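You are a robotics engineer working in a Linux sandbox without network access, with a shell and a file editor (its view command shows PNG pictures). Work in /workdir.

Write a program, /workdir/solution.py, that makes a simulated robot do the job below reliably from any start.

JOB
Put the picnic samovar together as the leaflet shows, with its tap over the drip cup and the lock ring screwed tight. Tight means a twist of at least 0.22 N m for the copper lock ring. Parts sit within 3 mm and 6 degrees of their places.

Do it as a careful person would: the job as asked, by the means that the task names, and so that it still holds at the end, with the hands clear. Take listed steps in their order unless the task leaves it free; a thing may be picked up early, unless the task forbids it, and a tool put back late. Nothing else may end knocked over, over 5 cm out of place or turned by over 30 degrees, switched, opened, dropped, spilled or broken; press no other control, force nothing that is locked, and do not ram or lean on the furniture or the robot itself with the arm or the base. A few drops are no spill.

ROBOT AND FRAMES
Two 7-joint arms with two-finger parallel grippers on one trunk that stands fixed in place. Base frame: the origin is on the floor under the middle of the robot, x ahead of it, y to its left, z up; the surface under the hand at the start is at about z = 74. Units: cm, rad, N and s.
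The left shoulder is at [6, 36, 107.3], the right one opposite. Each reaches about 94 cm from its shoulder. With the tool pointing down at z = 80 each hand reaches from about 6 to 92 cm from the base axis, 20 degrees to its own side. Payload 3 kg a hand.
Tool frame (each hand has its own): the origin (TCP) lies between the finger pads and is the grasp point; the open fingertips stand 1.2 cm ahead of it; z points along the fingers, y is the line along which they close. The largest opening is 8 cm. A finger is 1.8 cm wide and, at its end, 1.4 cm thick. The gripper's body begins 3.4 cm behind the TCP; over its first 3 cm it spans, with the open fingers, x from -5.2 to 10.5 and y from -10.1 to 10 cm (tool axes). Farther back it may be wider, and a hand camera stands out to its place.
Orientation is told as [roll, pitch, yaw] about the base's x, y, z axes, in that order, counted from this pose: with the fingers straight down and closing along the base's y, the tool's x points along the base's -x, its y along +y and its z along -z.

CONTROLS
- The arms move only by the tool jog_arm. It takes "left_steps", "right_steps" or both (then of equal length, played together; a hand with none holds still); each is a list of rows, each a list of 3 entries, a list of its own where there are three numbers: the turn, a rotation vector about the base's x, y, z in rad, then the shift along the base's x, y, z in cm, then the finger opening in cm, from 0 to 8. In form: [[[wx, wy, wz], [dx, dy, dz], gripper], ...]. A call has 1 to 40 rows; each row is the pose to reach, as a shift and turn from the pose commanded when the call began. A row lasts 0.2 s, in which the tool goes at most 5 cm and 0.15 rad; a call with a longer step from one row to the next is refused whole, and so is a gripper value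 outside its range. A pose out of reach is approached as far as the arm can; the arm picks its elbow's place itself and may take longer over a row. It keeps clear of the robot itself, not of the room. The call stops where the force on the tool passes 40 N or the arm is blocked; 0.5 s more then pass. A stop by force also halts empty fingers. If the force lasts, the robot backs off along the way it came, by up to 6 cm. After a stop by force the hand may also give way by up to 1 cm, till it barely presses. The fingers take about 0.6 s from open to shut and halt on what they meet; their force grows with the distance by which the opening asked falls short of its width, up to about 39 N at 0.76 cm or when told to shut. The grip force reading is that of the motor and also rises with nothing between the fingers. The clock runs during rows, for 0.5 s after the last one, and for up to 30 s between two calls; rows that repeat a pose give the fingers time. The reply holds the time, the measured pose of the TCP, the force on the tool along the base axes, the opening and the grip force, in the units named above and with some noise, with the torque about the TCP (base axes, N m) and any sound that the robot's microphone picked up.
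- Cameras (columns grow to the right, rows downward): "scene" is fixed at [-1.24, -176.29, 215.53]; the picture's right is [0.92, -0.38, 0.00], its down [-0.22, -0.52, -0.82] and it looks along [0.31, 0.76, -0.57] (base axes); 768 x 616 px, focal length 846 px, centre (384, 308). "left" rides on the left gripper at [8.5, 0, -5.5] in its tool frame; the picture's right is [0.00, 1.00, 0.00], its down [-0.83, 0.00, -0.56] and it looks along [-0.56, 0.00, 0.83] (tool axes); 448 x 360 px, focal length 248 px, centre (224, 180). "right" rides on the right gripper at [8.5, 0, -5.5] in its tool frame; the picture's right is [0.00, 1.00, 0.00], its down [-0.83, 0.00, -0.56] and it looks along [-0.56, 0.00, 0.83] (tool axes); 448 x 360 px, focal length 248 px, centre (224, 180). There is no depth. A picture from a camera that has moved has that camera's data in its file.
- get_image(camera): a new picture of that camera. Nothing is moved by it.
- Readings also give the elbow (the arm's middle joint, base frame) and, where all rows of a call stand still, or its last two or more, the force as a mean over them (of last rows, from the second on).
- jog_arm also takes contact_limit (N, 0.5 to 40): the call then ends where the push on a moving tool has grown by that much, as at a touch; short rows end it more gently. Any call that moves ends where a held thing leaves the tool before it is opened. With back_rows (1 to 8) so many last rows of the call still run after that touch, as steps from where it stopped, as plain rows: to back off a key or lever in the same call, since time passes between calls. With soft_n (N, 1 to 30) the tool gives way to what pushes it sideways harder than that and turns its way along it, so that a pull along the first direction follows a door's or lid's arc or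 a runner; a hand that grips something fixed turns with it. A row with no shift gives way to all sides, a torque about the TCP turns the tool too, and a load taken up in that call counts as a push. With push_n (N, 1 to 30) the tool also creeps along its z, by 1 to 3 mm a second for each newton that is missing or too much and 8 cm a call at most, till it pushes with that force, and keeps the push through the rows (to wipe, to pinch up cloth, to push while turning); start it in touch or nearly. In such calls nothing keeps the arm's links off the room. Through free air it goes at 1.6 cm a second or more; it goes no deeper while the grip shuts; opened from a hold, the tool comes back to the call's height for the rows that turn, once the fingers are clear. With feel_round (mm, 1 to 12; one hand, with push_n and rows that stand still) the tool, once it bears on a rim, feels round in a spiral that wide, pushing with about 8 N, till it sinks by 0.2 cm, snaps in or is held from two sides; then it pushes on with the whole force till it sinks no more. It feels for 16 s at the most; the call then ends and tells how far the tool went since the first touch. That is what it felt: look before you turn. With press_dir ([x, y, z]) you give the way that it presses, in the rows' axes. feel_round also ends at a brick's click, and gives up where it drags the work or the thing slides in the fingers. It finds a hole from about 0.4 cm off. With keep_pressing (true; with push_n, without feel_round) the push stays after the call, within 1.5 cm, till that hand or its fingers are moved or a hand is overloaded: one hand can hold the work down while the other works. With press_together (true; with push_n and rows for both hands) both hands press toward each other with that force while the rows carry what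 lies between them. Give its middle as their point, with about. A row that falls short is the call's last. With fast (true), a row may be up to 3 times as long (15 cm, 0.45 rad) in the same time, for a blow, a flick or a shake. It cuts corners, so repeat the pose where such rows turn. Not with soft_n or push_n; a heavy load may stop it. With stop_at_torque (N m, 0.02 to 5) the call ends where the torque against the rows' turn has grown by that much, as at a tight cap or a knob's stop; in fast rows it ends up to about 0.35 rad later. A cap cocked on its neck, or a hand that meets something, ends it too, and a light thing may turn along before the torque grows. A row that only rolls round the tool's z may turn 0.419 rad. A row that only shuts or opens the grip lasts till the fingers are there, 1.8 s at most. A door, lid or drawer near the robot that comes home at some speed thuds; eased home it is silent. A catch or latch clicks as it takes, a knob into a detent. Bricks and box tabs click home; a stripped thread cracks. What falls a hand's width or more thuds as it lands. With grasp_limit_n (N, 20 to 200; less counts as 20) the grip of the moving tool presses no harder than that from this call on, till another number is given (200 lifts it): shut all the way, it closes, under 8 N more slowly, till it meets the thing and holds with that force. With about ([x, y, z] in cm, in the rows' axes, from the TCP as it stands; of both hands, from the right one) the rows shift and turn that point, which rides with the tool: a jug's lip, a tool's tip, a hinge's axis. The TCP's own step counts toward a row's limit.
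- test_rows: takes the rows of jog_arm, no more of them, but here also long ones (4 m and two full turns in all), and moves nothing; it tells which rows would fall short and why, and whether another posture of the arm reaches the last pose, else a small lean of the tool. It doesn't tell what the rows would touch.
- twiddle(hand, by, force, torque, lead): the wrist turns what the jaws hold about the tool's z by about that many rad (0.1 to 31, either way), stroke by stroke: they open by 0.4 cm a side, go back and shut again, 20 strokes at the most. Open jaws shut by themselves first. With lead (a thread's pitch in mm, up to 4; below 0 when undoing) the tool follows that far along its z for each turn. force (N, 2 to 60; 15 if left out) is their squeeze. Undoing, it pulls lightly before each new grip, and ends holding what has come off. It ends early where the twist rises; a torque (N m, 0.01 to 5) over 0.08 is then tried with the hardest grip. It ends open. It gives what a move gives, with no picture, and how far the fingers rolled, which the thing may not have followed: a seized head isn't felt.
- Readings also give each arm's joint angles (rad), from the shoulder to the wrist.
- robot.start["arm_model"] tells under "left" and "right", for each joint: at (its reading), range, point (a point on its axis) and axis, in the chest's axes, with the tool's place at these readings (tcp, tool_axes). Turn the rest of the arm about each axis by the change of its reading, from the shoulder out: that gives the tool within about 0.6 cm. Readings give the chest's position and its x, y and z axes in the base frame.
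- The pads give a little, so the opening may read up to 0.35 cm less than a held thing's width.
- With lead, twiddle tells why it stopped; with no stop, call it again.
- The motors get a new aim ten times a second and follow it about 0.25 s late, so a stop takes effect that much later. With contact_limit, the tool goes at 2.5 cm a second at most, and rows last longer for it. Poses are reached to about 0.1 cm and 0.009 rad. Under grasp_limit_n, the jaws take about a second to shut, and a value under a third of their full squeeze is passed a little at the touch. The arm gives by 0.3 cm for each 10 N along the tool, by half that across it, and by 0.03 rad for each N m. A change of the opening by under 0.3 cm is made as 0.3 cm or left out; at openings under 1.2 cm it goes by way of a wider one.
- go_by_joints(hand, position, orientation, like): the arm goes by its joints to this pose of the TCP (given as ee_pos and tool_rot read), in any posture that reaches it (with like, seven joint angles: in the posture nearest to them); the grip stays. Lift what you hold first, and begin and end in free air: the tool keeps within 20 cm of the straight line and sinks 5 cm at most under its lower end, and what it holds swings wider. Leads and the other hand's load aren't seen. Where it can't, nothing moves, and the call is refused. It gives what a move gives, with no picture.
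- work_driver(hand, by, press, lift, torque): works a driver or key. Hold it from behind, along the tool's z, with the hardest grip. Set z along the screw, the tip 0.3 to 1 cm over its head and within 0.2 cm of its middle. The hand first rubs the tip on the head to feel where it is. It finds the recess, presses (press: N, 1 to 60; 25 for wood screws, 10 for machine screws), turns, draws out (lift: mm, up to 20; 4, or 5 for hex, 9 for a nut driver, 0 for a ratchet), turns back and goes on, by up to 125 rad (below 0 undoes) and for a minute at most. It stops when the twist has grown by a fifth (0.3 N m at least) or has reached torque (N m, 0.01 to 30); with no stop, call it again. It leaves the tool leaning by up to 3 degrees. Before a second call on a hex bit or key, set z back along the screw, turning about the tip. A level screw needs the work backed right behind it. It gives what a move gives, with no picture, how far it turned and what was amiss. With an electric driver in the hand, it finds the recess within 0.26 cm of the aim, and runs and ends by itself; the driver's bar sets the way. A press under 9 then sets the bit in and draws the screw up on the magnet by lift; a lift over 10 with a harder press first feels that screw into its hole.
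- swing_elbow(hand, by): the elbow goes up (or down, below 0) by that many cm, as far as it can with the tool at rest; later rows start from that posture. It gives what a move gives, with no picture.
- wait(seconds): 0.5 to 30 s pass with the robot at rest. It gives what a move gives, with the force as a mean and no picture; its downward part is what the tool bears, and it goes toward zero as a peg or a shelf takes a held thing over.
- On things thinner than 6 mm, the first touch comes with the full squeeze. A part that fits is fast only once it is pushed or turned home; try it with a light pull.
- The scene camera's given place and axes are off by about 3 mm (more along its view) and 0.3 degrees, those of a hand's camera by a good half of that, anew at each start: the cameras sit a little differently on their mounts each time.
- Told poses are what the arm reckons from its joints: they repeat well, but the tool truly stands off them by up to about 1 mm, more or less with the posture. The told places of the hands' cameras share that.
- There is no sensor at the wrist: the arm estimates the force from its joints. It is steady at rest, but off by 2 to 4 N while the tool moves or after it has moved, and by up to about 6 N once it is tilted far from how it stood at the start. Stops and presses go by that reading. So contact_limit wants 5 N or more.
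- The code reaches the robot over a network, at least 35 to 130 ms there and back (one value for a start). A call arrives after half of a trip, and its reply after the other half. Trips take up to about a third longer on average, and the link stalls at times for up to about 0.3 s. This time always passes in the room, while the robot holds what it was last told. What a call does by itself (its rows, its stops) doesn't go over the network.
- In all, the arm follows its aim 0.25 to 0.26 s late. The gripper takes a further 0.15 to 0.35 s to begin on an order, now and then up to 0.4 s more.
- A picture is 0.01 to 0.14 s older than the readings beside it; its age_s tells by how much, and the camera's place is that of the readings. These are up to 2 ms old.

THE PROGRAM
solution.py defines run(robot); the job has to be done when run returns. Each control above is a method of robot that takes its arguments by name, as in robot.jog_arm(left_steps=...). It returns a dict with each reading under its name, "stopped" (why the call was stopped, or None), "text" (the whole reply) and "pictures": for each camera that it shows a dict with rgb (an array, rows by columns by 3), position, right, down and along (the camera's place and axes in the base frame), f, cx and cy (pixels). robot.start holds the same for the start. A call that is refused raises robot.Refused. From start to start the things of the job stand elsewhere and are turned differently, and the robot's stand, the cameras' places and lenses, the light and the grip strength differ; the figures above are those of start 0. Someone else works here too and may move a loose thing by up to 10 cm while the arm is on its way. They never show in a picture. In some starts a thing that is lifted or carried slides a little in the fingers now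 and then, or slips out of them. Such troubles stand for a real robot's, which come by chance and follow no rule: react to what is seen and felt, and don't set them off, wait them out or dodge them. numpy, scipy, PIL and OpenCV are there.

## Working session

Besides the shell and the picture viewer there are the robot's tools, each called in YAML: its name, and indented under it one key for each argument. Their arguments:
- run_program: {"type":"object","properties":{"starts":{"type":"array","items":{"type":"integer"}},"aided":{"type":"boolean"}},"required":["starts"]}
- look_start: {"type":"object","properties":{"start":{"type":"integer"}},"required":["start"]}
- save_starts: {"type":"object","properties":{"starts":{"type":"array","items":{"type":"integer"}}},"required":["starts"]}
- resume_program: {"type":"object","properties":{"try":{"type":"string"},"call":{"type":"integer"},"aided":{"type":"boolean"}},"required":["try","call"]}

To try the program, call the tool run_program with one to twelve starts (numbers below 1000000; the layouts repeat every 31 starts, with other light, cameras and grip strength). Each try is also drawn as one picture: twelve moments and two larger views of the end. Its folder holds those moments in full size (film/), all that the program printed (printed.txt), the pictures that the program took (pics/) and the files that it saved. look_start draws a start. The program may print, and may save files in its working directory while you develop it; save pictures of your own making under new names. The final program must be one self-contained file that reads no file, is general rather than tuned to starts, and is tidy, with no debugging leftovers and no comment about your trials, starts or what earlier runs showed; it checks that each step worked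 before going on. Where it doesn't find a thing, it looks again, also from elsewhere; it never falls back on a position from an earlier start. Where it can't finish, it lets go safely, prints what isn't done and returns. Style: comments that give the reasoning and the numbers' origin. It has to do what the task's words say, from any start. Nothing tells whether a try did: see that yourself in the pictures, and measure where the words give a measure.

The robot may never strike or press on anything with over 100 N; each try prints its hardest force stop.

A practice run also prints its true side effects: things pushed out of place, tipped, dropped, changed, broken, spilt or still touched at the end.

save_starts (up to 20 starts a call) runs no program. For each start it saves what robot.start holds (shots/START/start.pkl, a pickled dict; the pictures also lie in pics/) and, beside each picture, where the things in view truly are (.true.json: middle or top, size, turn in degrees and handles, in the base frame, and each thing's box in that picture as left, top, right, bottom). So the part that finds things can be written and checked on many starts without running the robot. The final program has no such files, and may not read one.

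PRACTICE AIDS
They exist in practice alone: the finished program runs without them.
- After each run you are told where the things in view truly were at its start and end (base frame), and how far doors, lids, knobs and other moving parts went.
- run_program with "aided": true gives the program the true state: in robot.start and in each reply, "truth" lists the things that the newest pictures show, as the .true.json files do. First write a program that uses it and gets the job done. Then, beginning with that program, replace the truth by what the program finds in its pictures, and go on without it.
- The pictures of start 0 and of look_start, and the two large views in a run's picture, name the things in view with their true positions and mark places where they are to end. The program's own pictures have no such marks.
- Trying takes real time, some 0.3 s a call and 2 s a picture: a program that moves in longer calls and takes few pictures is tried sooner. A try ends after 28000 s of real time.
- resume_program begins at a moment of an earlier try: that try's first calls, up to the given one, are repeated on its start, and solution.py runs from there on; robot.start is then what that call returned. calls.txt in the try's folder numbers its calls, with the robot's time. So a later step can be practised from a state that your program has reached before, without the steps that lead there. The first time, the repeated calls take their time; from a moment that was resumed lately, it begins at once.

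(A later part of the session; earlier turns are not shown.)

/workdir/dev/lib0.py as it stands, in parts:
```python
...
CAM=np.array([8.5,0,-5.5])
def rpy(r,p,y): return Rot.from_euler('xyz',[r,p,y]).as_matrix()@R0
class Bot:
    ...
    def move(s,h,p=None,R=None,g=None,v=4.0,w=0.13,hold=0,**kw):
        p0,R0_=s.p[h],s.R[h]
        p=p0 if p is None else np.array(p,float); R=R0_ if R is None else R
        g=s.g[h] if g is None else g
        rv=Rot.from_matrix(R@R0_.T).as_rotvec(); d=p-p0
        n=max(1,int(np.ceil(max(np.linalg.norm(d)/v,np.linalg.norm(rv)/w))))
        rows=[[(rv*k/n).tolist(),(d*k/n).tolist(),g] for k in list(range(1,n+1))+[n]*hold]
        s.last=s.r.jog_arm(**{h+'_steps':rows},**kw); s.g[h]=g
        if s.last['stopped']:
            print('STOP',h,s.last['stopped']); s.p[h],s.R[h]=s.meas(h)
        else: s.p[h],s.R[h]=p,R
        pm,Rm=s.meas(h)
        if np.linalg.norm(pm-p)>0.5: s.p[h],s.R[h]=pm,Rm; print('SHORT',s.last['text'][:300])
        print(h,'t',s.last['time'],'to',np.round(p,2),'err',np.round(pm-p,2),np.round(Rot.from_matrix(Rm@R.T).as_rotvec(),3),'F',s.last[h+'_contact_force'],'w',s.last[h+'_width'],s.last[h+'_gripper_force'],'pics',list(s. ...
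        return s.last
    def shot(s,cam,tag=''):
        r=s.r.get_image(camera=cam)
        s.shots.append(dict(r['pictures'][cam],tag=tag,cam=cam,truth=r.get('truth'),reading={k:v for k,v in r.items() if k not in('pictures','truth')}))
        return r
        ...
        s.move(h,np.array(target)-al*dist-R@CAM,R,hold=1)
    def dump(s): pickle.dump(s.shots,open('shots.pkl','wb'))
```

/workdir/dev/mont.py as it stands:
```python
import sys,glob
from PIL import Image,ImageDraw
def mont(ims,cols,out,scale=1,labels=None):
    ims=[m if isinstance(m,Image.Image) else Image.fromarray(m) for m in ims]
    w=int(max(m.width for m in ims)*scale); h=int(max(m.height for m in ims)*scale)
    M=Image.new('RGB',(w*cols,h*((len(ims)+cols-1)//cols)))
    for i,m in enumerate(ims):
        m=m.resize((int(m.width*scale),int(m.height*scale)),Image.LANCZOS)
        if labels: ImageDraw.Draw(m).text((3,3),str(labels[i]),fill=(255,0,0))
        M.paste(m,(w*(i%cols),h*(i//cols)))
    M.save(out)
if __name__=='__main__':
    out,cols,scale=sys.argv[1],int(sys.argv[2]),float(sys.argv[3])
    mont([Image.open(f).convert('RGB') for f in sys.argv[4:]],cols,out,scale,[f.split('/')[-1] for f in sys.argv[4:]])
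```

View /workdir/dev/a.png

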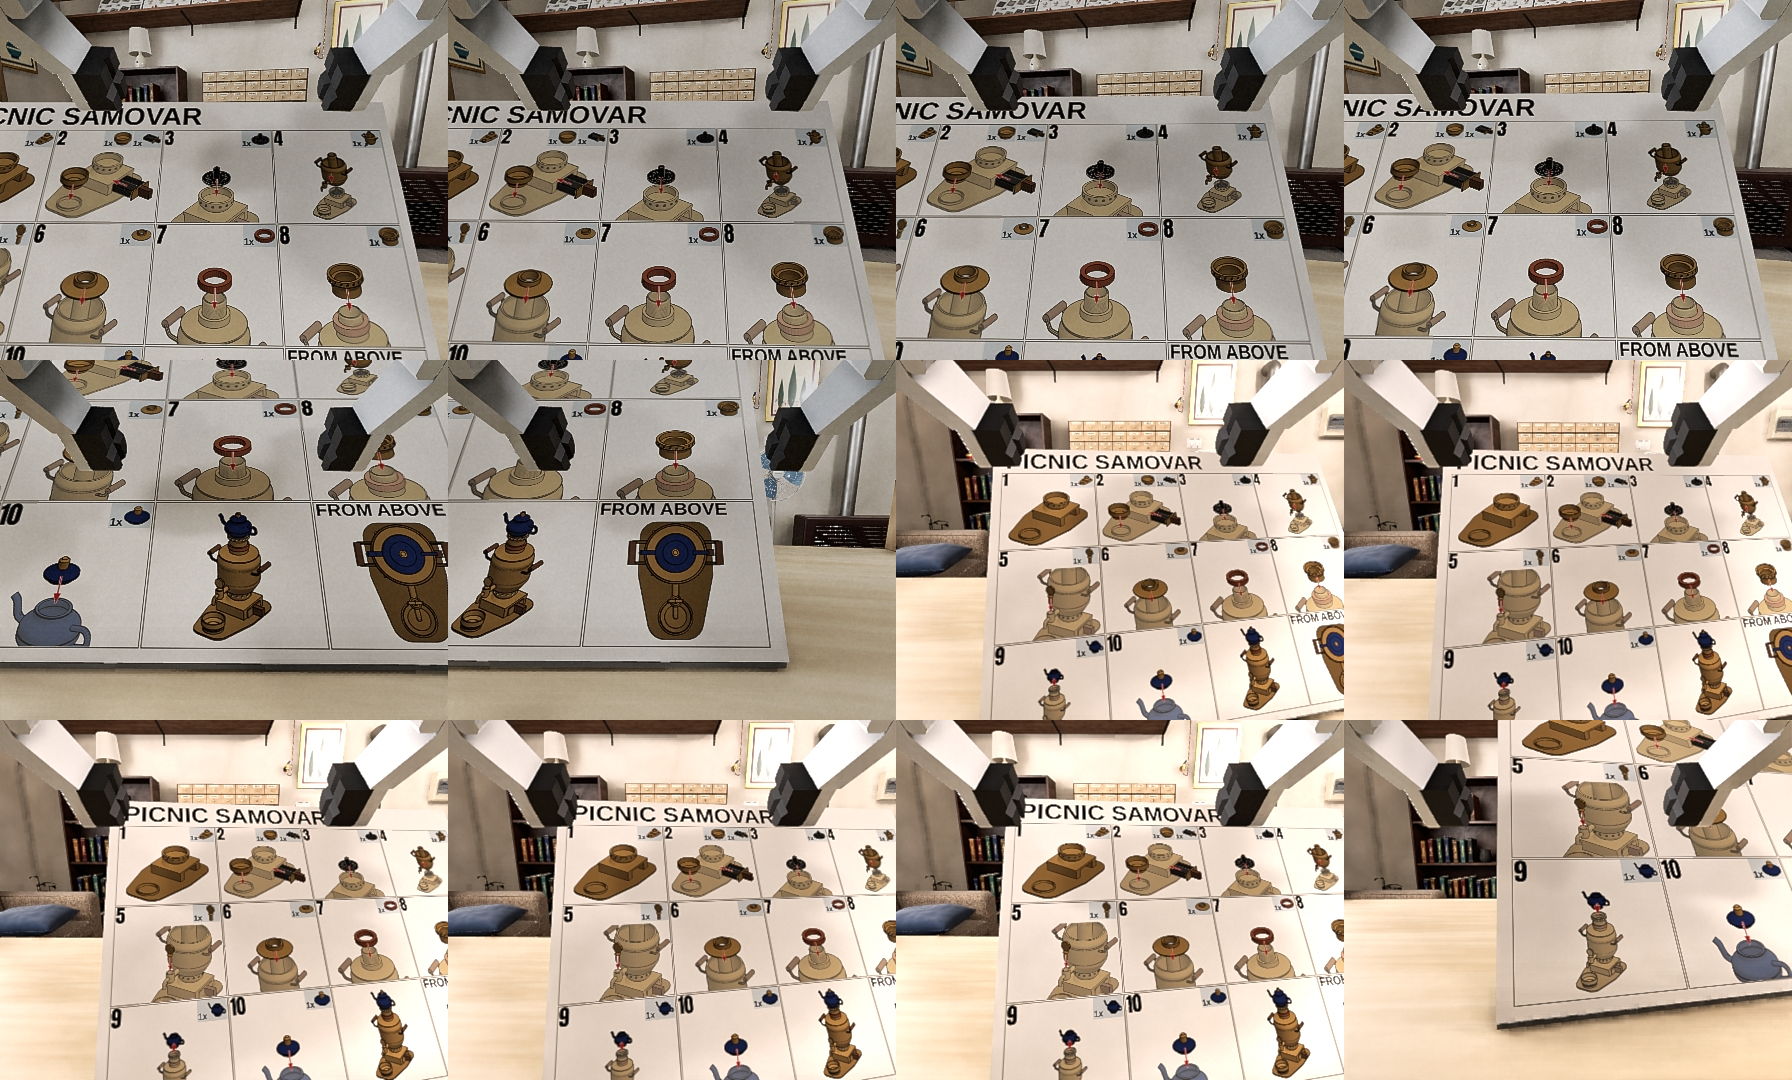

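View /workdir/runs/004_start0/film.png

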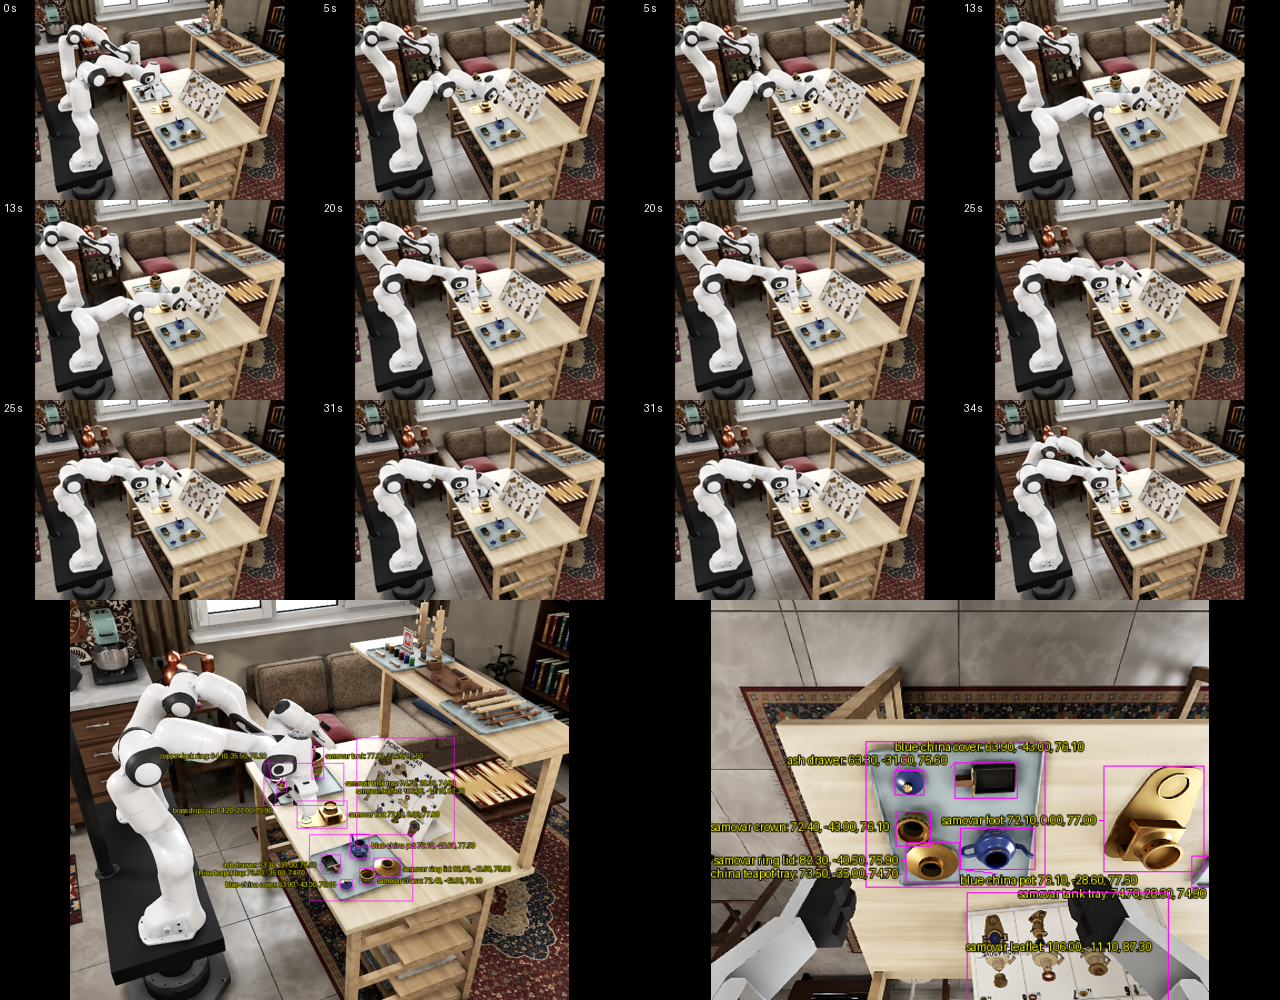

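```bash
cd /workdir; python3 -c "
import pickle,sys,glob
sys.path.append('dev')
from mont import *
S=pickle.load(open('runs/004_start0/shots.pkl','rb'))
I=[s['rgb'][::-1,::-1].copy() for s in S]
mont([I[0][120:360,0:448],I[4][70:310,0:448],I[5][70:310,0:448],I[11][20:300,40:448]],2,'dev/a.png',2.3)
"
```

```text
(no output)
```

View /workdir/dev/a.png

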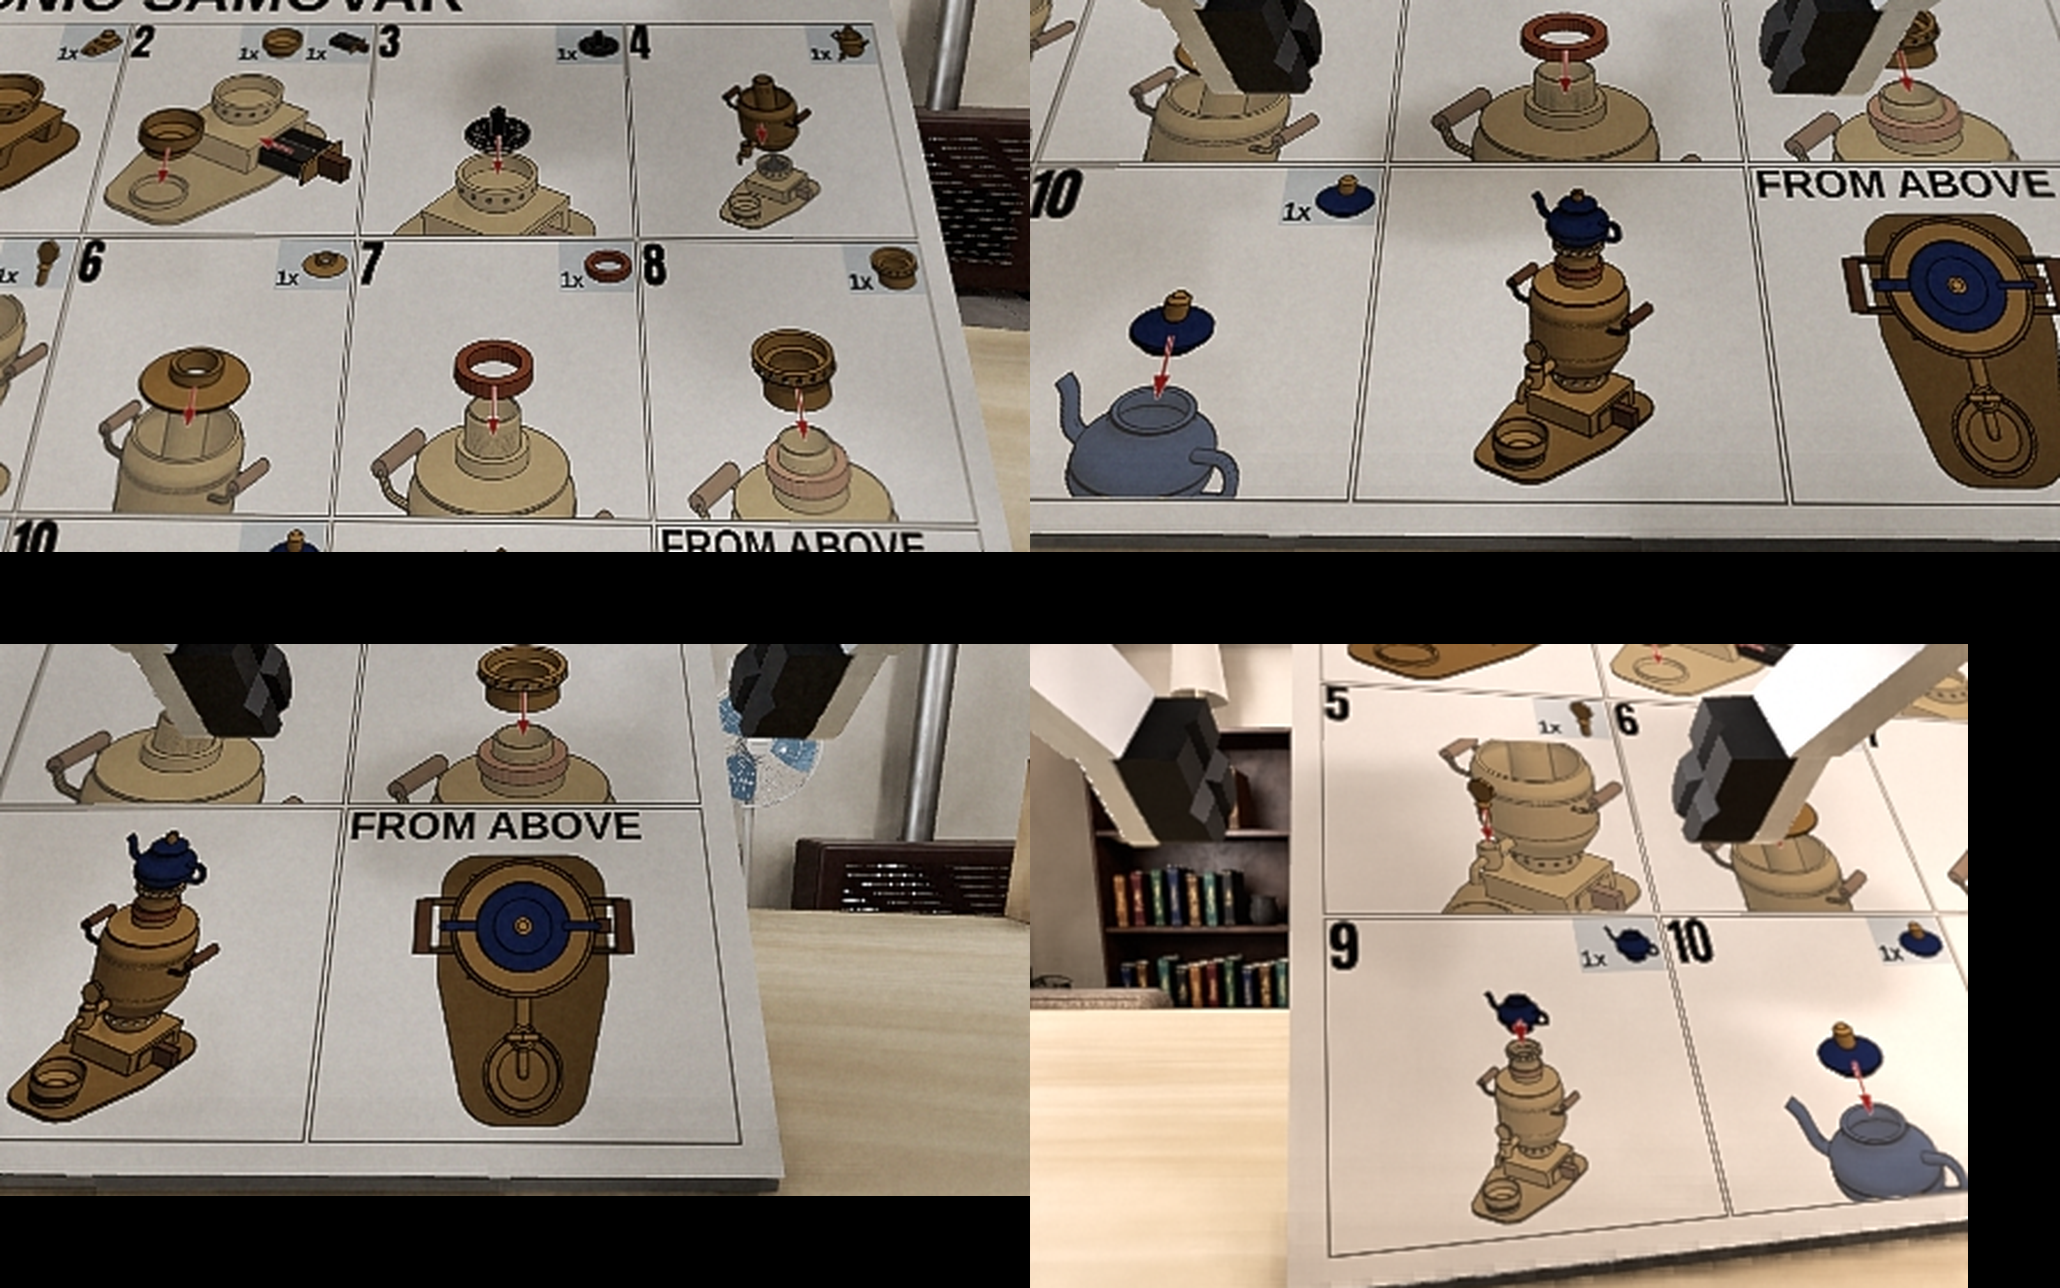

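```bash
cd /workdir; python3 - <<'E'
s=open('dev/lib0.py').read()
s=s.replace("print('SHORT',s.last['text'][:300])","print('SHORT')")
s=s.replace("""    def dump(s)""","""    def view(s,h,tag,target,dist,pitch=0,yaw=0,safe=None):
        R=rpy(0,pitch,yaw); al=R@np.array([-0.561,0,0.828]); p=np.array(target)-al*dist-R@CAM
        if safe:
            s.move(h,[*s.p[h][:2],max(safe,s.p[h][2])]); s.move(h,[*p[:2],max(safe,p[2])],R)
        s.move(h,p,R,hold=1); s.shot(h,tag)
    def dump(s)""")
open('dev/lib0.py','w').write(s)
E
cat dev/lib0.py > solution.py; cat >> solution.py <<'E'
def run(robot):
    b=Bot(robot)
    T={o['name']:np.array(o['centre']) for o in robot.start['truth']}
    b.move('left',[45,40,105])
    h='right'
    ax=np.array([76.0,-0.2,77.5])
    b.view(h,'foot',T['samovar foot'],24,0.2,0)
    b.view(h,'foot',ax,16,0,0)
    b.view(h,'foot',ax,18,-0.5,0)
    b.view(h,'foot',ax,16,0.2,0.8)
    b.view(h,'foot',ax,16,0,1.52)
    b.view(h,'foot',ax,17,-0.5,1.52)
    b.view(h,'foot',T['samovar foot'],24,0,1.52)
    b.view(h,'foot',[66,0.3,74.5],16,0.2,1.0)
    for n in ('ash drawer','blue china cover','samovar crown','samovar ring lid','blue china pot'):
        for pitch,yaw,d in ((0,0,15),(-0.5,0,18),(0.2,1.2,15),(-0.5,1.57,18),(0,-1.2,16)):
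            if n in('samovar ring lid','blue china pot') and pitch>0: pitch=0
            b.view(h,n,T[n],d,pitch,yaw)
    b.move(h,[50,-40,105],rpy(0,0,0))
    h='left'
    for n in ('copper lock ring','brass drip cup','tap key'):
        for pitch,yaw,d in ((0,0,14),(-0.5,0,18),(0.3,0,14),(0,0.7,16),(0,-0.7,16)):
            b.view(h,n,T[n],d,pitch,yaw)
    n='iron grate'
    b.view(h,n,T[n],19,0,0,safe=95)
    b.view(h,n,T[n],21,-0.45,0)
    b.view(h,n,T[n],15,0,1.57,safe=95)
    b.view(h,n,T[n],19,-0.45,1.57)
    n='samovar tank'
    ax=np.array([81,32.2,83])
    b.view(h,n,ax,25,-0.75,1.57,safe=95)
    b.view(h,n,ax,23,0,1.57,safe=97)
    b.view(h,n,ax,25,-0.75,0.7,safe=97)
    b.view(h,n,ax,25,-0.75,0,safe=97)
    b.view(h,n,ax,23,0,0,safe=97)
    b.view(h,n,ax,25,0.3,0,safe=97)
    b.view(h,n,ax,23,0,-1.3,safe=97)
    b.view(h,n,ax,25,-0.75,-1.57,safe=97)
    b.view(h,'tap',[71.5,32.3,79],17,-0.6,-1.0,safe=97)
    b.view(h,'tap',[71.5,32.3,79],17,-0.1,0,safe=97)
    b.move(h,[55,30,100],rpy(0,0,0))
    # the hands look at each other
    b.move('right',[58,-10,100],rpy(0,0,0))
    b.view('left','hand',[58,-10,106],30,-0.97,-1.57)
    b.move('right',None,rpy(0,0,1.57)); b.shot('left','hand')
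    b.move('right',None,rpy(0,0,-1.57)); b.shot('left','hand')
    b.move('right',None,None,g=0,hold=4); b.shot('left','hand'); b.shot('right','hand')
    b.dump()
E
```

```text
(no output)
```

run_program:
  starts: [0]
  aided: true

```text
start 0: the program ran to its end; ended at 200 s after 161 calls; force stops 0; side effects: none; picture: runs/005_start0/film.png
truly, at the start (base frame, cm): samovar foot middle [72.1, 0.0, 77.0], turned -93.0 degrees; ash drawer middle [63.3, -31.0, 75.6], turned -87.0 degrees; samovar tank middle [77.9, 32.2, 82.5], turned -91.0 degrees; iron grate middle [73.6, 19.8, 76.0], turned -91.0 degrees; samovar ring lid middle [82.3, -40.5, 75.9], turned -87.0 degrees; tap key middle [64.6, 20.0, 77.2], turned -91.0 degrees; brass drip cup middle [64.2, 27.0, 75.9], turned -91.0 degrees; samovar crown middle [72.4, -43.0, 76.1], turned -87.0 degrees; blue china cover middle [63.9, -43.0, 76.1], turned -87.0 degrees; blue china pot middle [76.1, -28.6, 77.5], turned -87.0 degrees; copper lock ring middle [64.1, 35.5, 75.2], turned -91.0 degrees; samovar tank tray middle [74.7, 28.3, 74.9], turned -91.0 degrees; china teapot tray middle [73.5, -35.0, 74.7], turned -87.0 degrees
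truly, at the end (base frame, cm): samovar foot middle [72.1, 0.0, 77.0], turned -93.0 degrees; ash drawer middle [63.3, -31.0, 75.6], turned -87.0 degrees; samovar tank middle [77.9, 32.2, 82.5], turned -91.0 degrees; iron grate middle [73.6, 19.8, 76.0], turned -91.0 degrees; samovar ring lid middle [82.3, -40.5, 75.9], turned -87.0 degrees; tap key middle [64.6, 20.0, 77.2], turned -91.0 degrees; brass drip cup middle [64.2, 27.0, 75.9], turned -91.0 degrees; samovar crown middle [72.4, -43.0, 76.1], turned -87.0 degrees; blue china cover middle [63.9, -43.0, 76.1], turned -87.0 degrees; blue china pot middle [76.1, -28.6, 77.5], turned -87.0 degrees; china teapot tray middle [73.5, -35.0, 74.7], turned -87.0 degrees; samovar tank tray middle [74.7, 28.3, 74.9], turned -91.0 degrees
 [ 0.     0.002 -0.003] F [0.1, -0.5, -0.2] w 8.01 0.1 pics []
SHORT
left t 163.0 to [80.21 32.2  99.15] err [-0.46 -0.04 -0.31] [ 0.007 -0.043 -0.004] F [0.1, -1.5, -1.0] w 8.01 0.1 pics []
SHORT
left t 163.7 to [80.21 32.2  99.15] err [-0.5  -0.04 -0.32] [ 0.007 -0.041 -0.003] F [0.0, -1.3, -1.1] w 8.01 0.0 pics []
left t 164.5 to [79.71 32.16 98.83] err [0.01 0.   0.01] [-0.    -0.003 -0.001] F [0.0, -1.5, -1.1] w 8.01 0.1 pics []
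left t 167.4 to [79.82 36.44 97.  ] err [-0.05  0.02 -0.03] [-0.001  0.002 -0.004] F [-0.5, -0.8, -0.7] w 8.01 0.0 pics []
left t 168.4 to [79.82 36.44 96.54] err [-0.06 -0.    0.01] [-0.001  0.003 -0.002] F [-0.1, -1.2, -0.4] w 8.01 0.0 pics []
left t 169.2 to [79.82 36.44 97.  ] err [-0.02 -0.    0.04] [-0.001  0.002 -0.002] F [0.3, -1.2, -0.8] w 8.01 0.1 pics []
left t 171.2 to [80.99 46.6  97.  ] err [-0.05  0.05  0.06] [ 0.001 -0.    -0.003] F [-0.3, -0.6, -0.3] w 8.01 0.1 pics []
left t 172.4 to [80.99 46.6  90.36] err [-0.07 -0.01  0.01] [ 0.001  0.001 -0.002] F [0.4, -0.6, 0.1] w 8.01 0.0 pics []
left t 173.4 to [80.99 46.6  97.  ] err [-0.04  0.07 -0.01] [0.005 0.002 0.001] F [0.5, 0.0, -1.3] w 8.01 0.0 pics []
left t 175.3 to [68.42 37.09 97.  ] err [-0.07 -0.03  0.  ] [ 0.002  0.003 -0.001] F [0.8, -1.6, 0.5] w 8.01 0.0 pics []
left t 176.7 to [68.42 37.09 85.49] err [-0.03  0.04 -0.  ] [ 0.001  0.004 -0.002] F [-0.4, -1.6, 1.0] w 8.01 0.1 pics []
left t 177.9 to [68.42 37.09 97.  ] err [-0.07  0.03  0.  ] [ 0.003  0.005 -0.002] F [0.7, -1.4, -0.8] w 8.01 0.0 pics []
left t 180.2 to [69.61 32.3  97.  ] err [-0.03  0.    0.04] [-0.002  0.004  0.004] F [-1.1, -1.4, -0.3] w 8.01 0.0 pics []
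left t 181.6 to [69.61 32.3  87.43] err [-0.01  0.02  0.03] [-0.003  0.002 -0.   ] F [-0.1, -1.5, -0.2] w 8.01 0.0 pics []
left t 183.3 to [ 55.  30. 100.] err [-0.07  0.05 -0.03] [-0.005 -0.002  0.004] F [-0.7, -1.3, -0.5] w 8.01 0.0 pics []
right t 185.6 to [ 58. -10. 100.] err [-0.02  0.13 -0.1 ] [ 0.002 -0.002  0.002] F [-3.2, -0.3, 0.6] w 8.01 0.0 pics []
left t 189.1 to [ 57.98  10.66 110.06] err [-0.   -0.04  0.06] [-0.002 -0.002 -0.005] F [0.3, -0.1, -0.5] w 8.01 0.0 pics []
right t 192.3 to [ 58. -10. 100.] err [-0.03  0.05 -0.05] [0.005 0.    0.002] F [-3.3, -0.5, 0.0] w 8.01 0.1 pics []
right t 197.9 to [ 58. -10. 100.] err [-0.03  0.07 -0.07] [-0.002  0.002  0.001] F [-2.0, 0.1, 0.0] w 8.01 0.0 pics []
right t 200.3 to [ 58. -10. 100.] err [ 0.03  0.03 -0.08] [-0.002  0.002 -0.001] F [-3.2, -0.6, 0.0] w 0.0 30.3 pics []
```

```bash
cd /workdir; cat > dev/sh.py <<'E'
import pickle,sys,glob
sys.path.append('dev')
from mont import *
S=pickle.load(open(glob.glob(f'runs/{sys.argv[1]}*/shots.pkl')[0],'rb'))
idx=eval(sys.argv[2]); cols=int(sys.argv[3]); sc=float(sys.argv[4])
mont([S[i]['rgb'][::-1,::-1].copy() if S[i]['cam']!='scene' else S[i]['rgb'] for i in idx],cols,sys.argv[5] if len(sys.argv)>5 else 'dev/a.png',sc,[f"{i} {S[i]['tag']}" for i in idx])
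print(len(S))
E
python3 dev/sh.py 005 "range(8)" 3 1.4; python3 dev/sh.py 005 "range(52,62)" 4 1.1 dev/b.png
```

```text
67
67
```

View /workdir/dev/a.png

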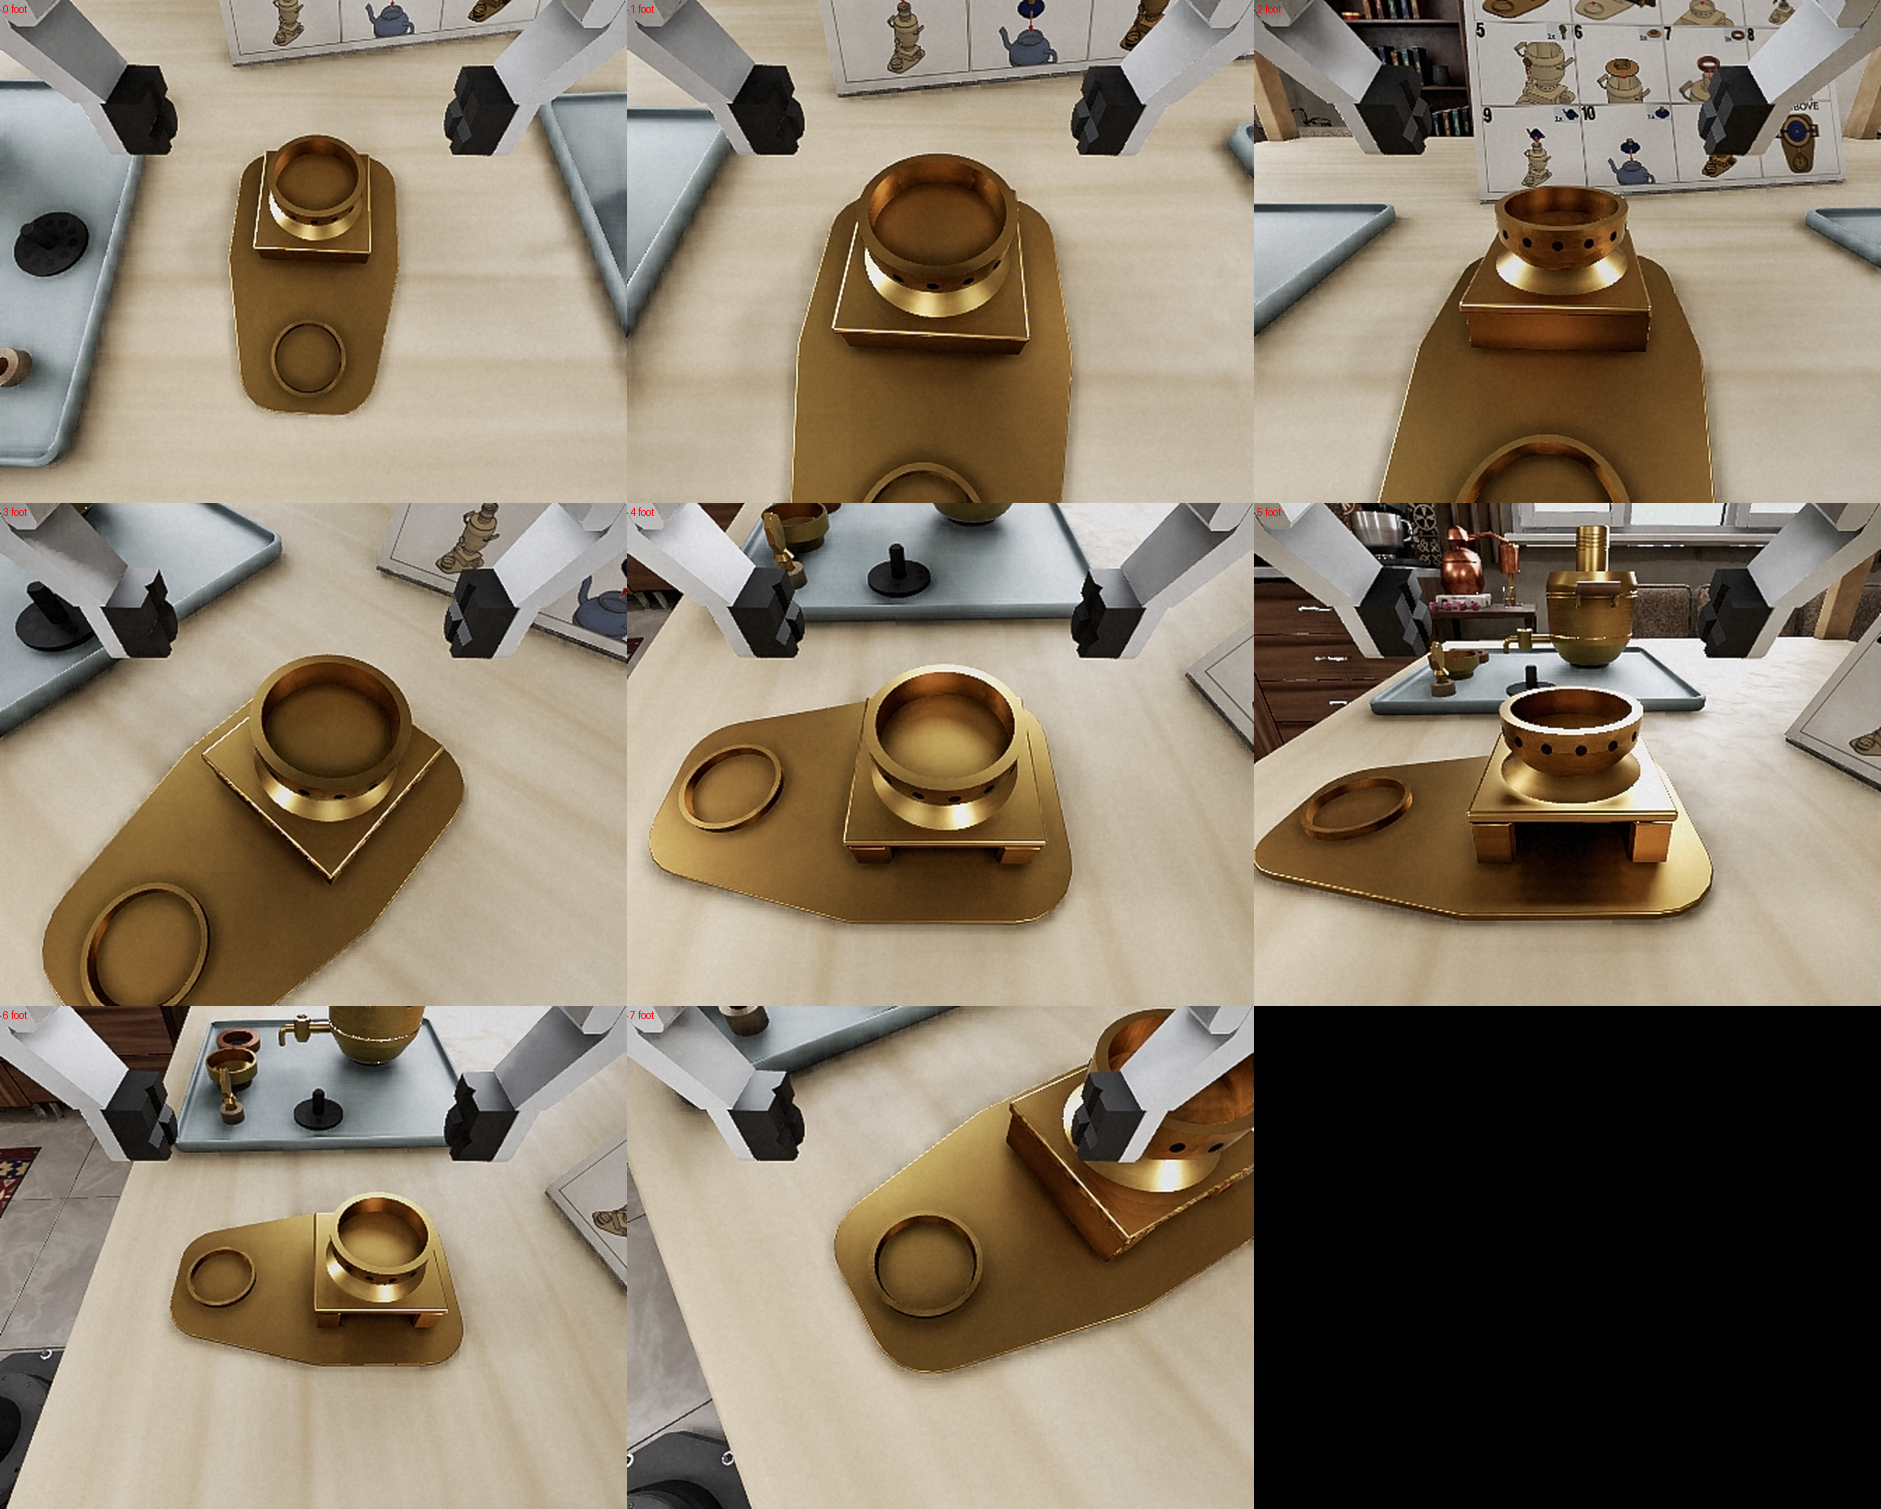

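View /workdir/dev/b.png

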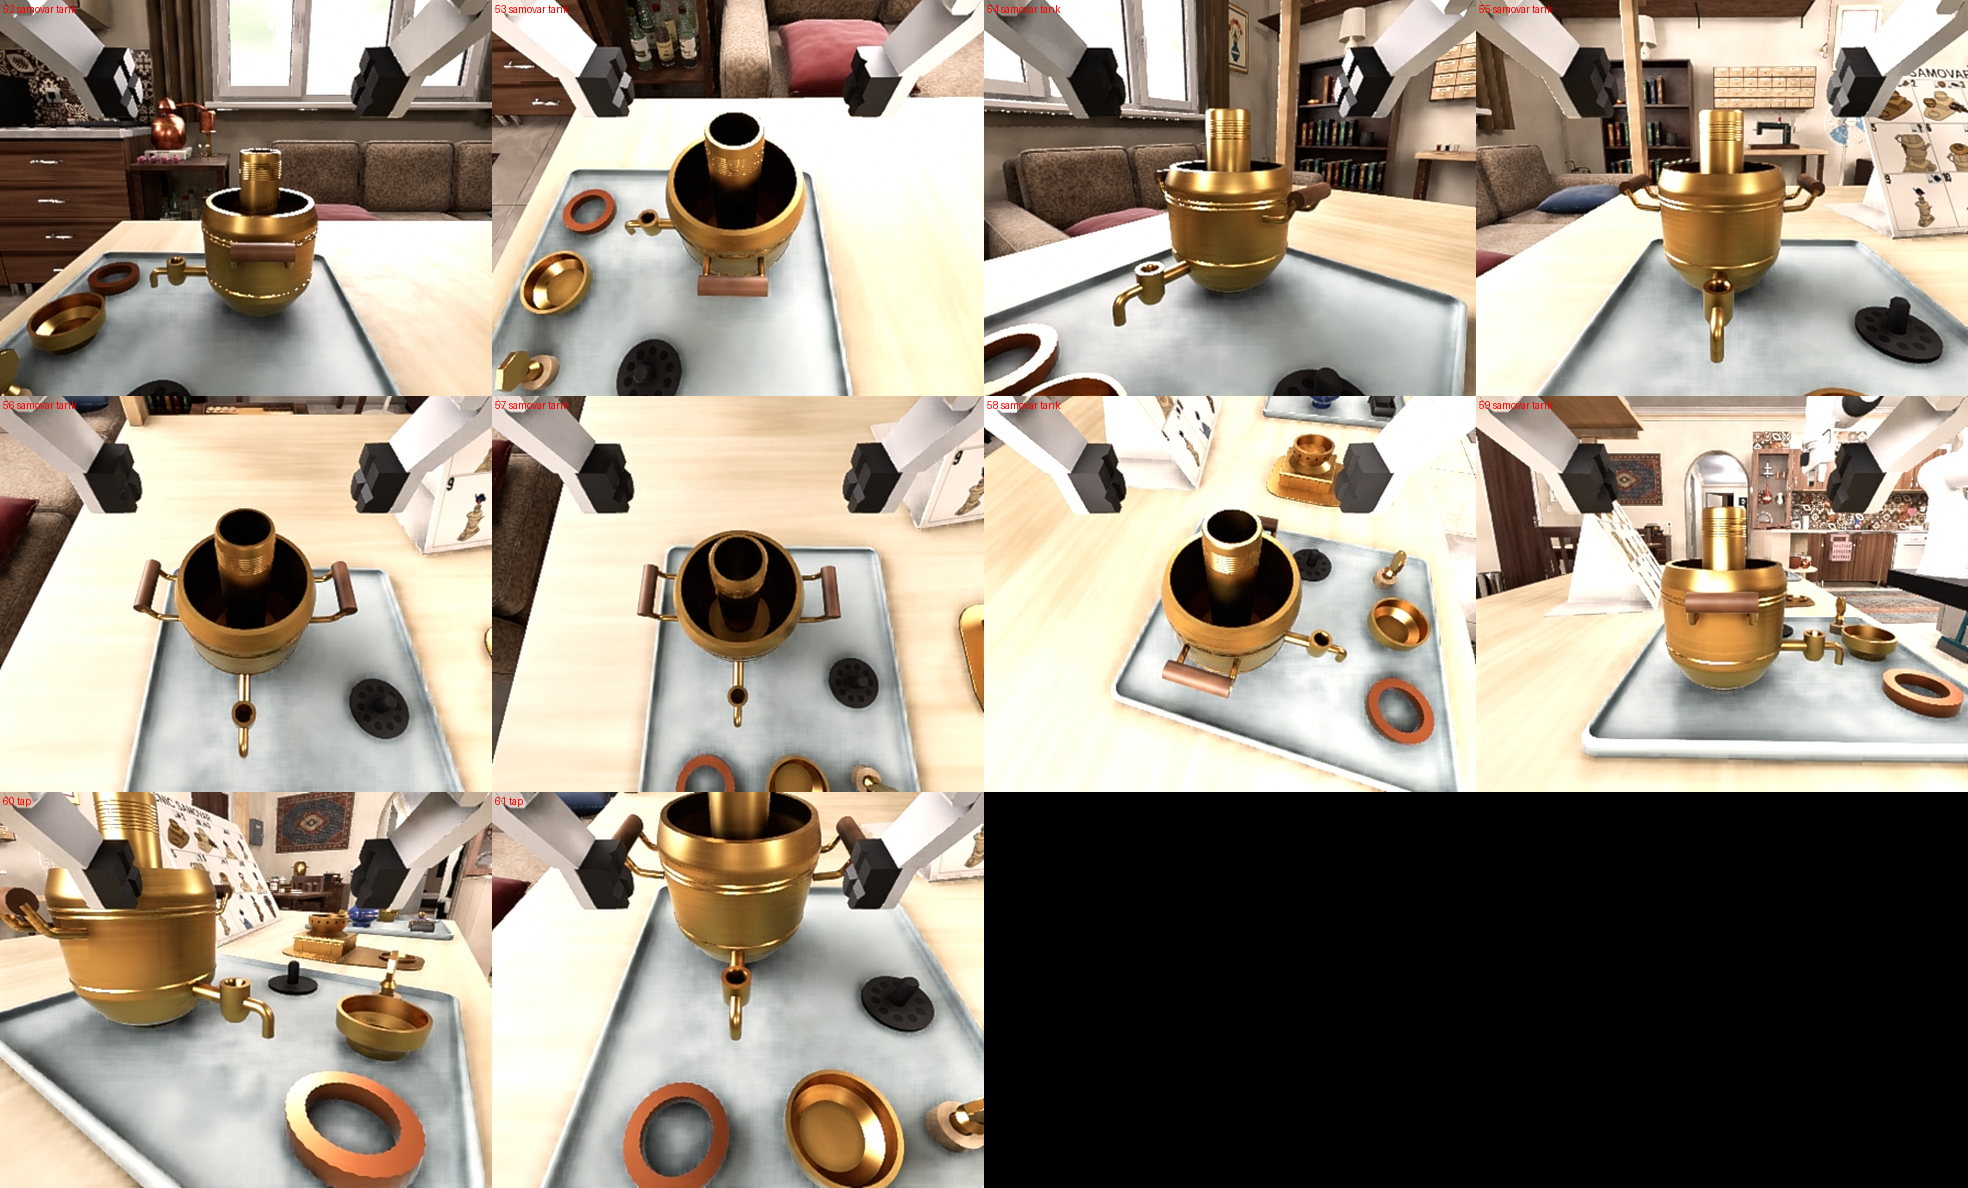

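```bash
cd /workdir; python3 dev/sh.py 005 "[8,9,10,11,12,13,14,18,19,21,23,24,26,28,29,31]" 4 1.1; python3 dev/sh.py 005 "[33,34,35,39,43,44,45,46,47,50,51,62,63,64,65,66]" 4 1.1 dev/b.png
```

```text
67
67
```

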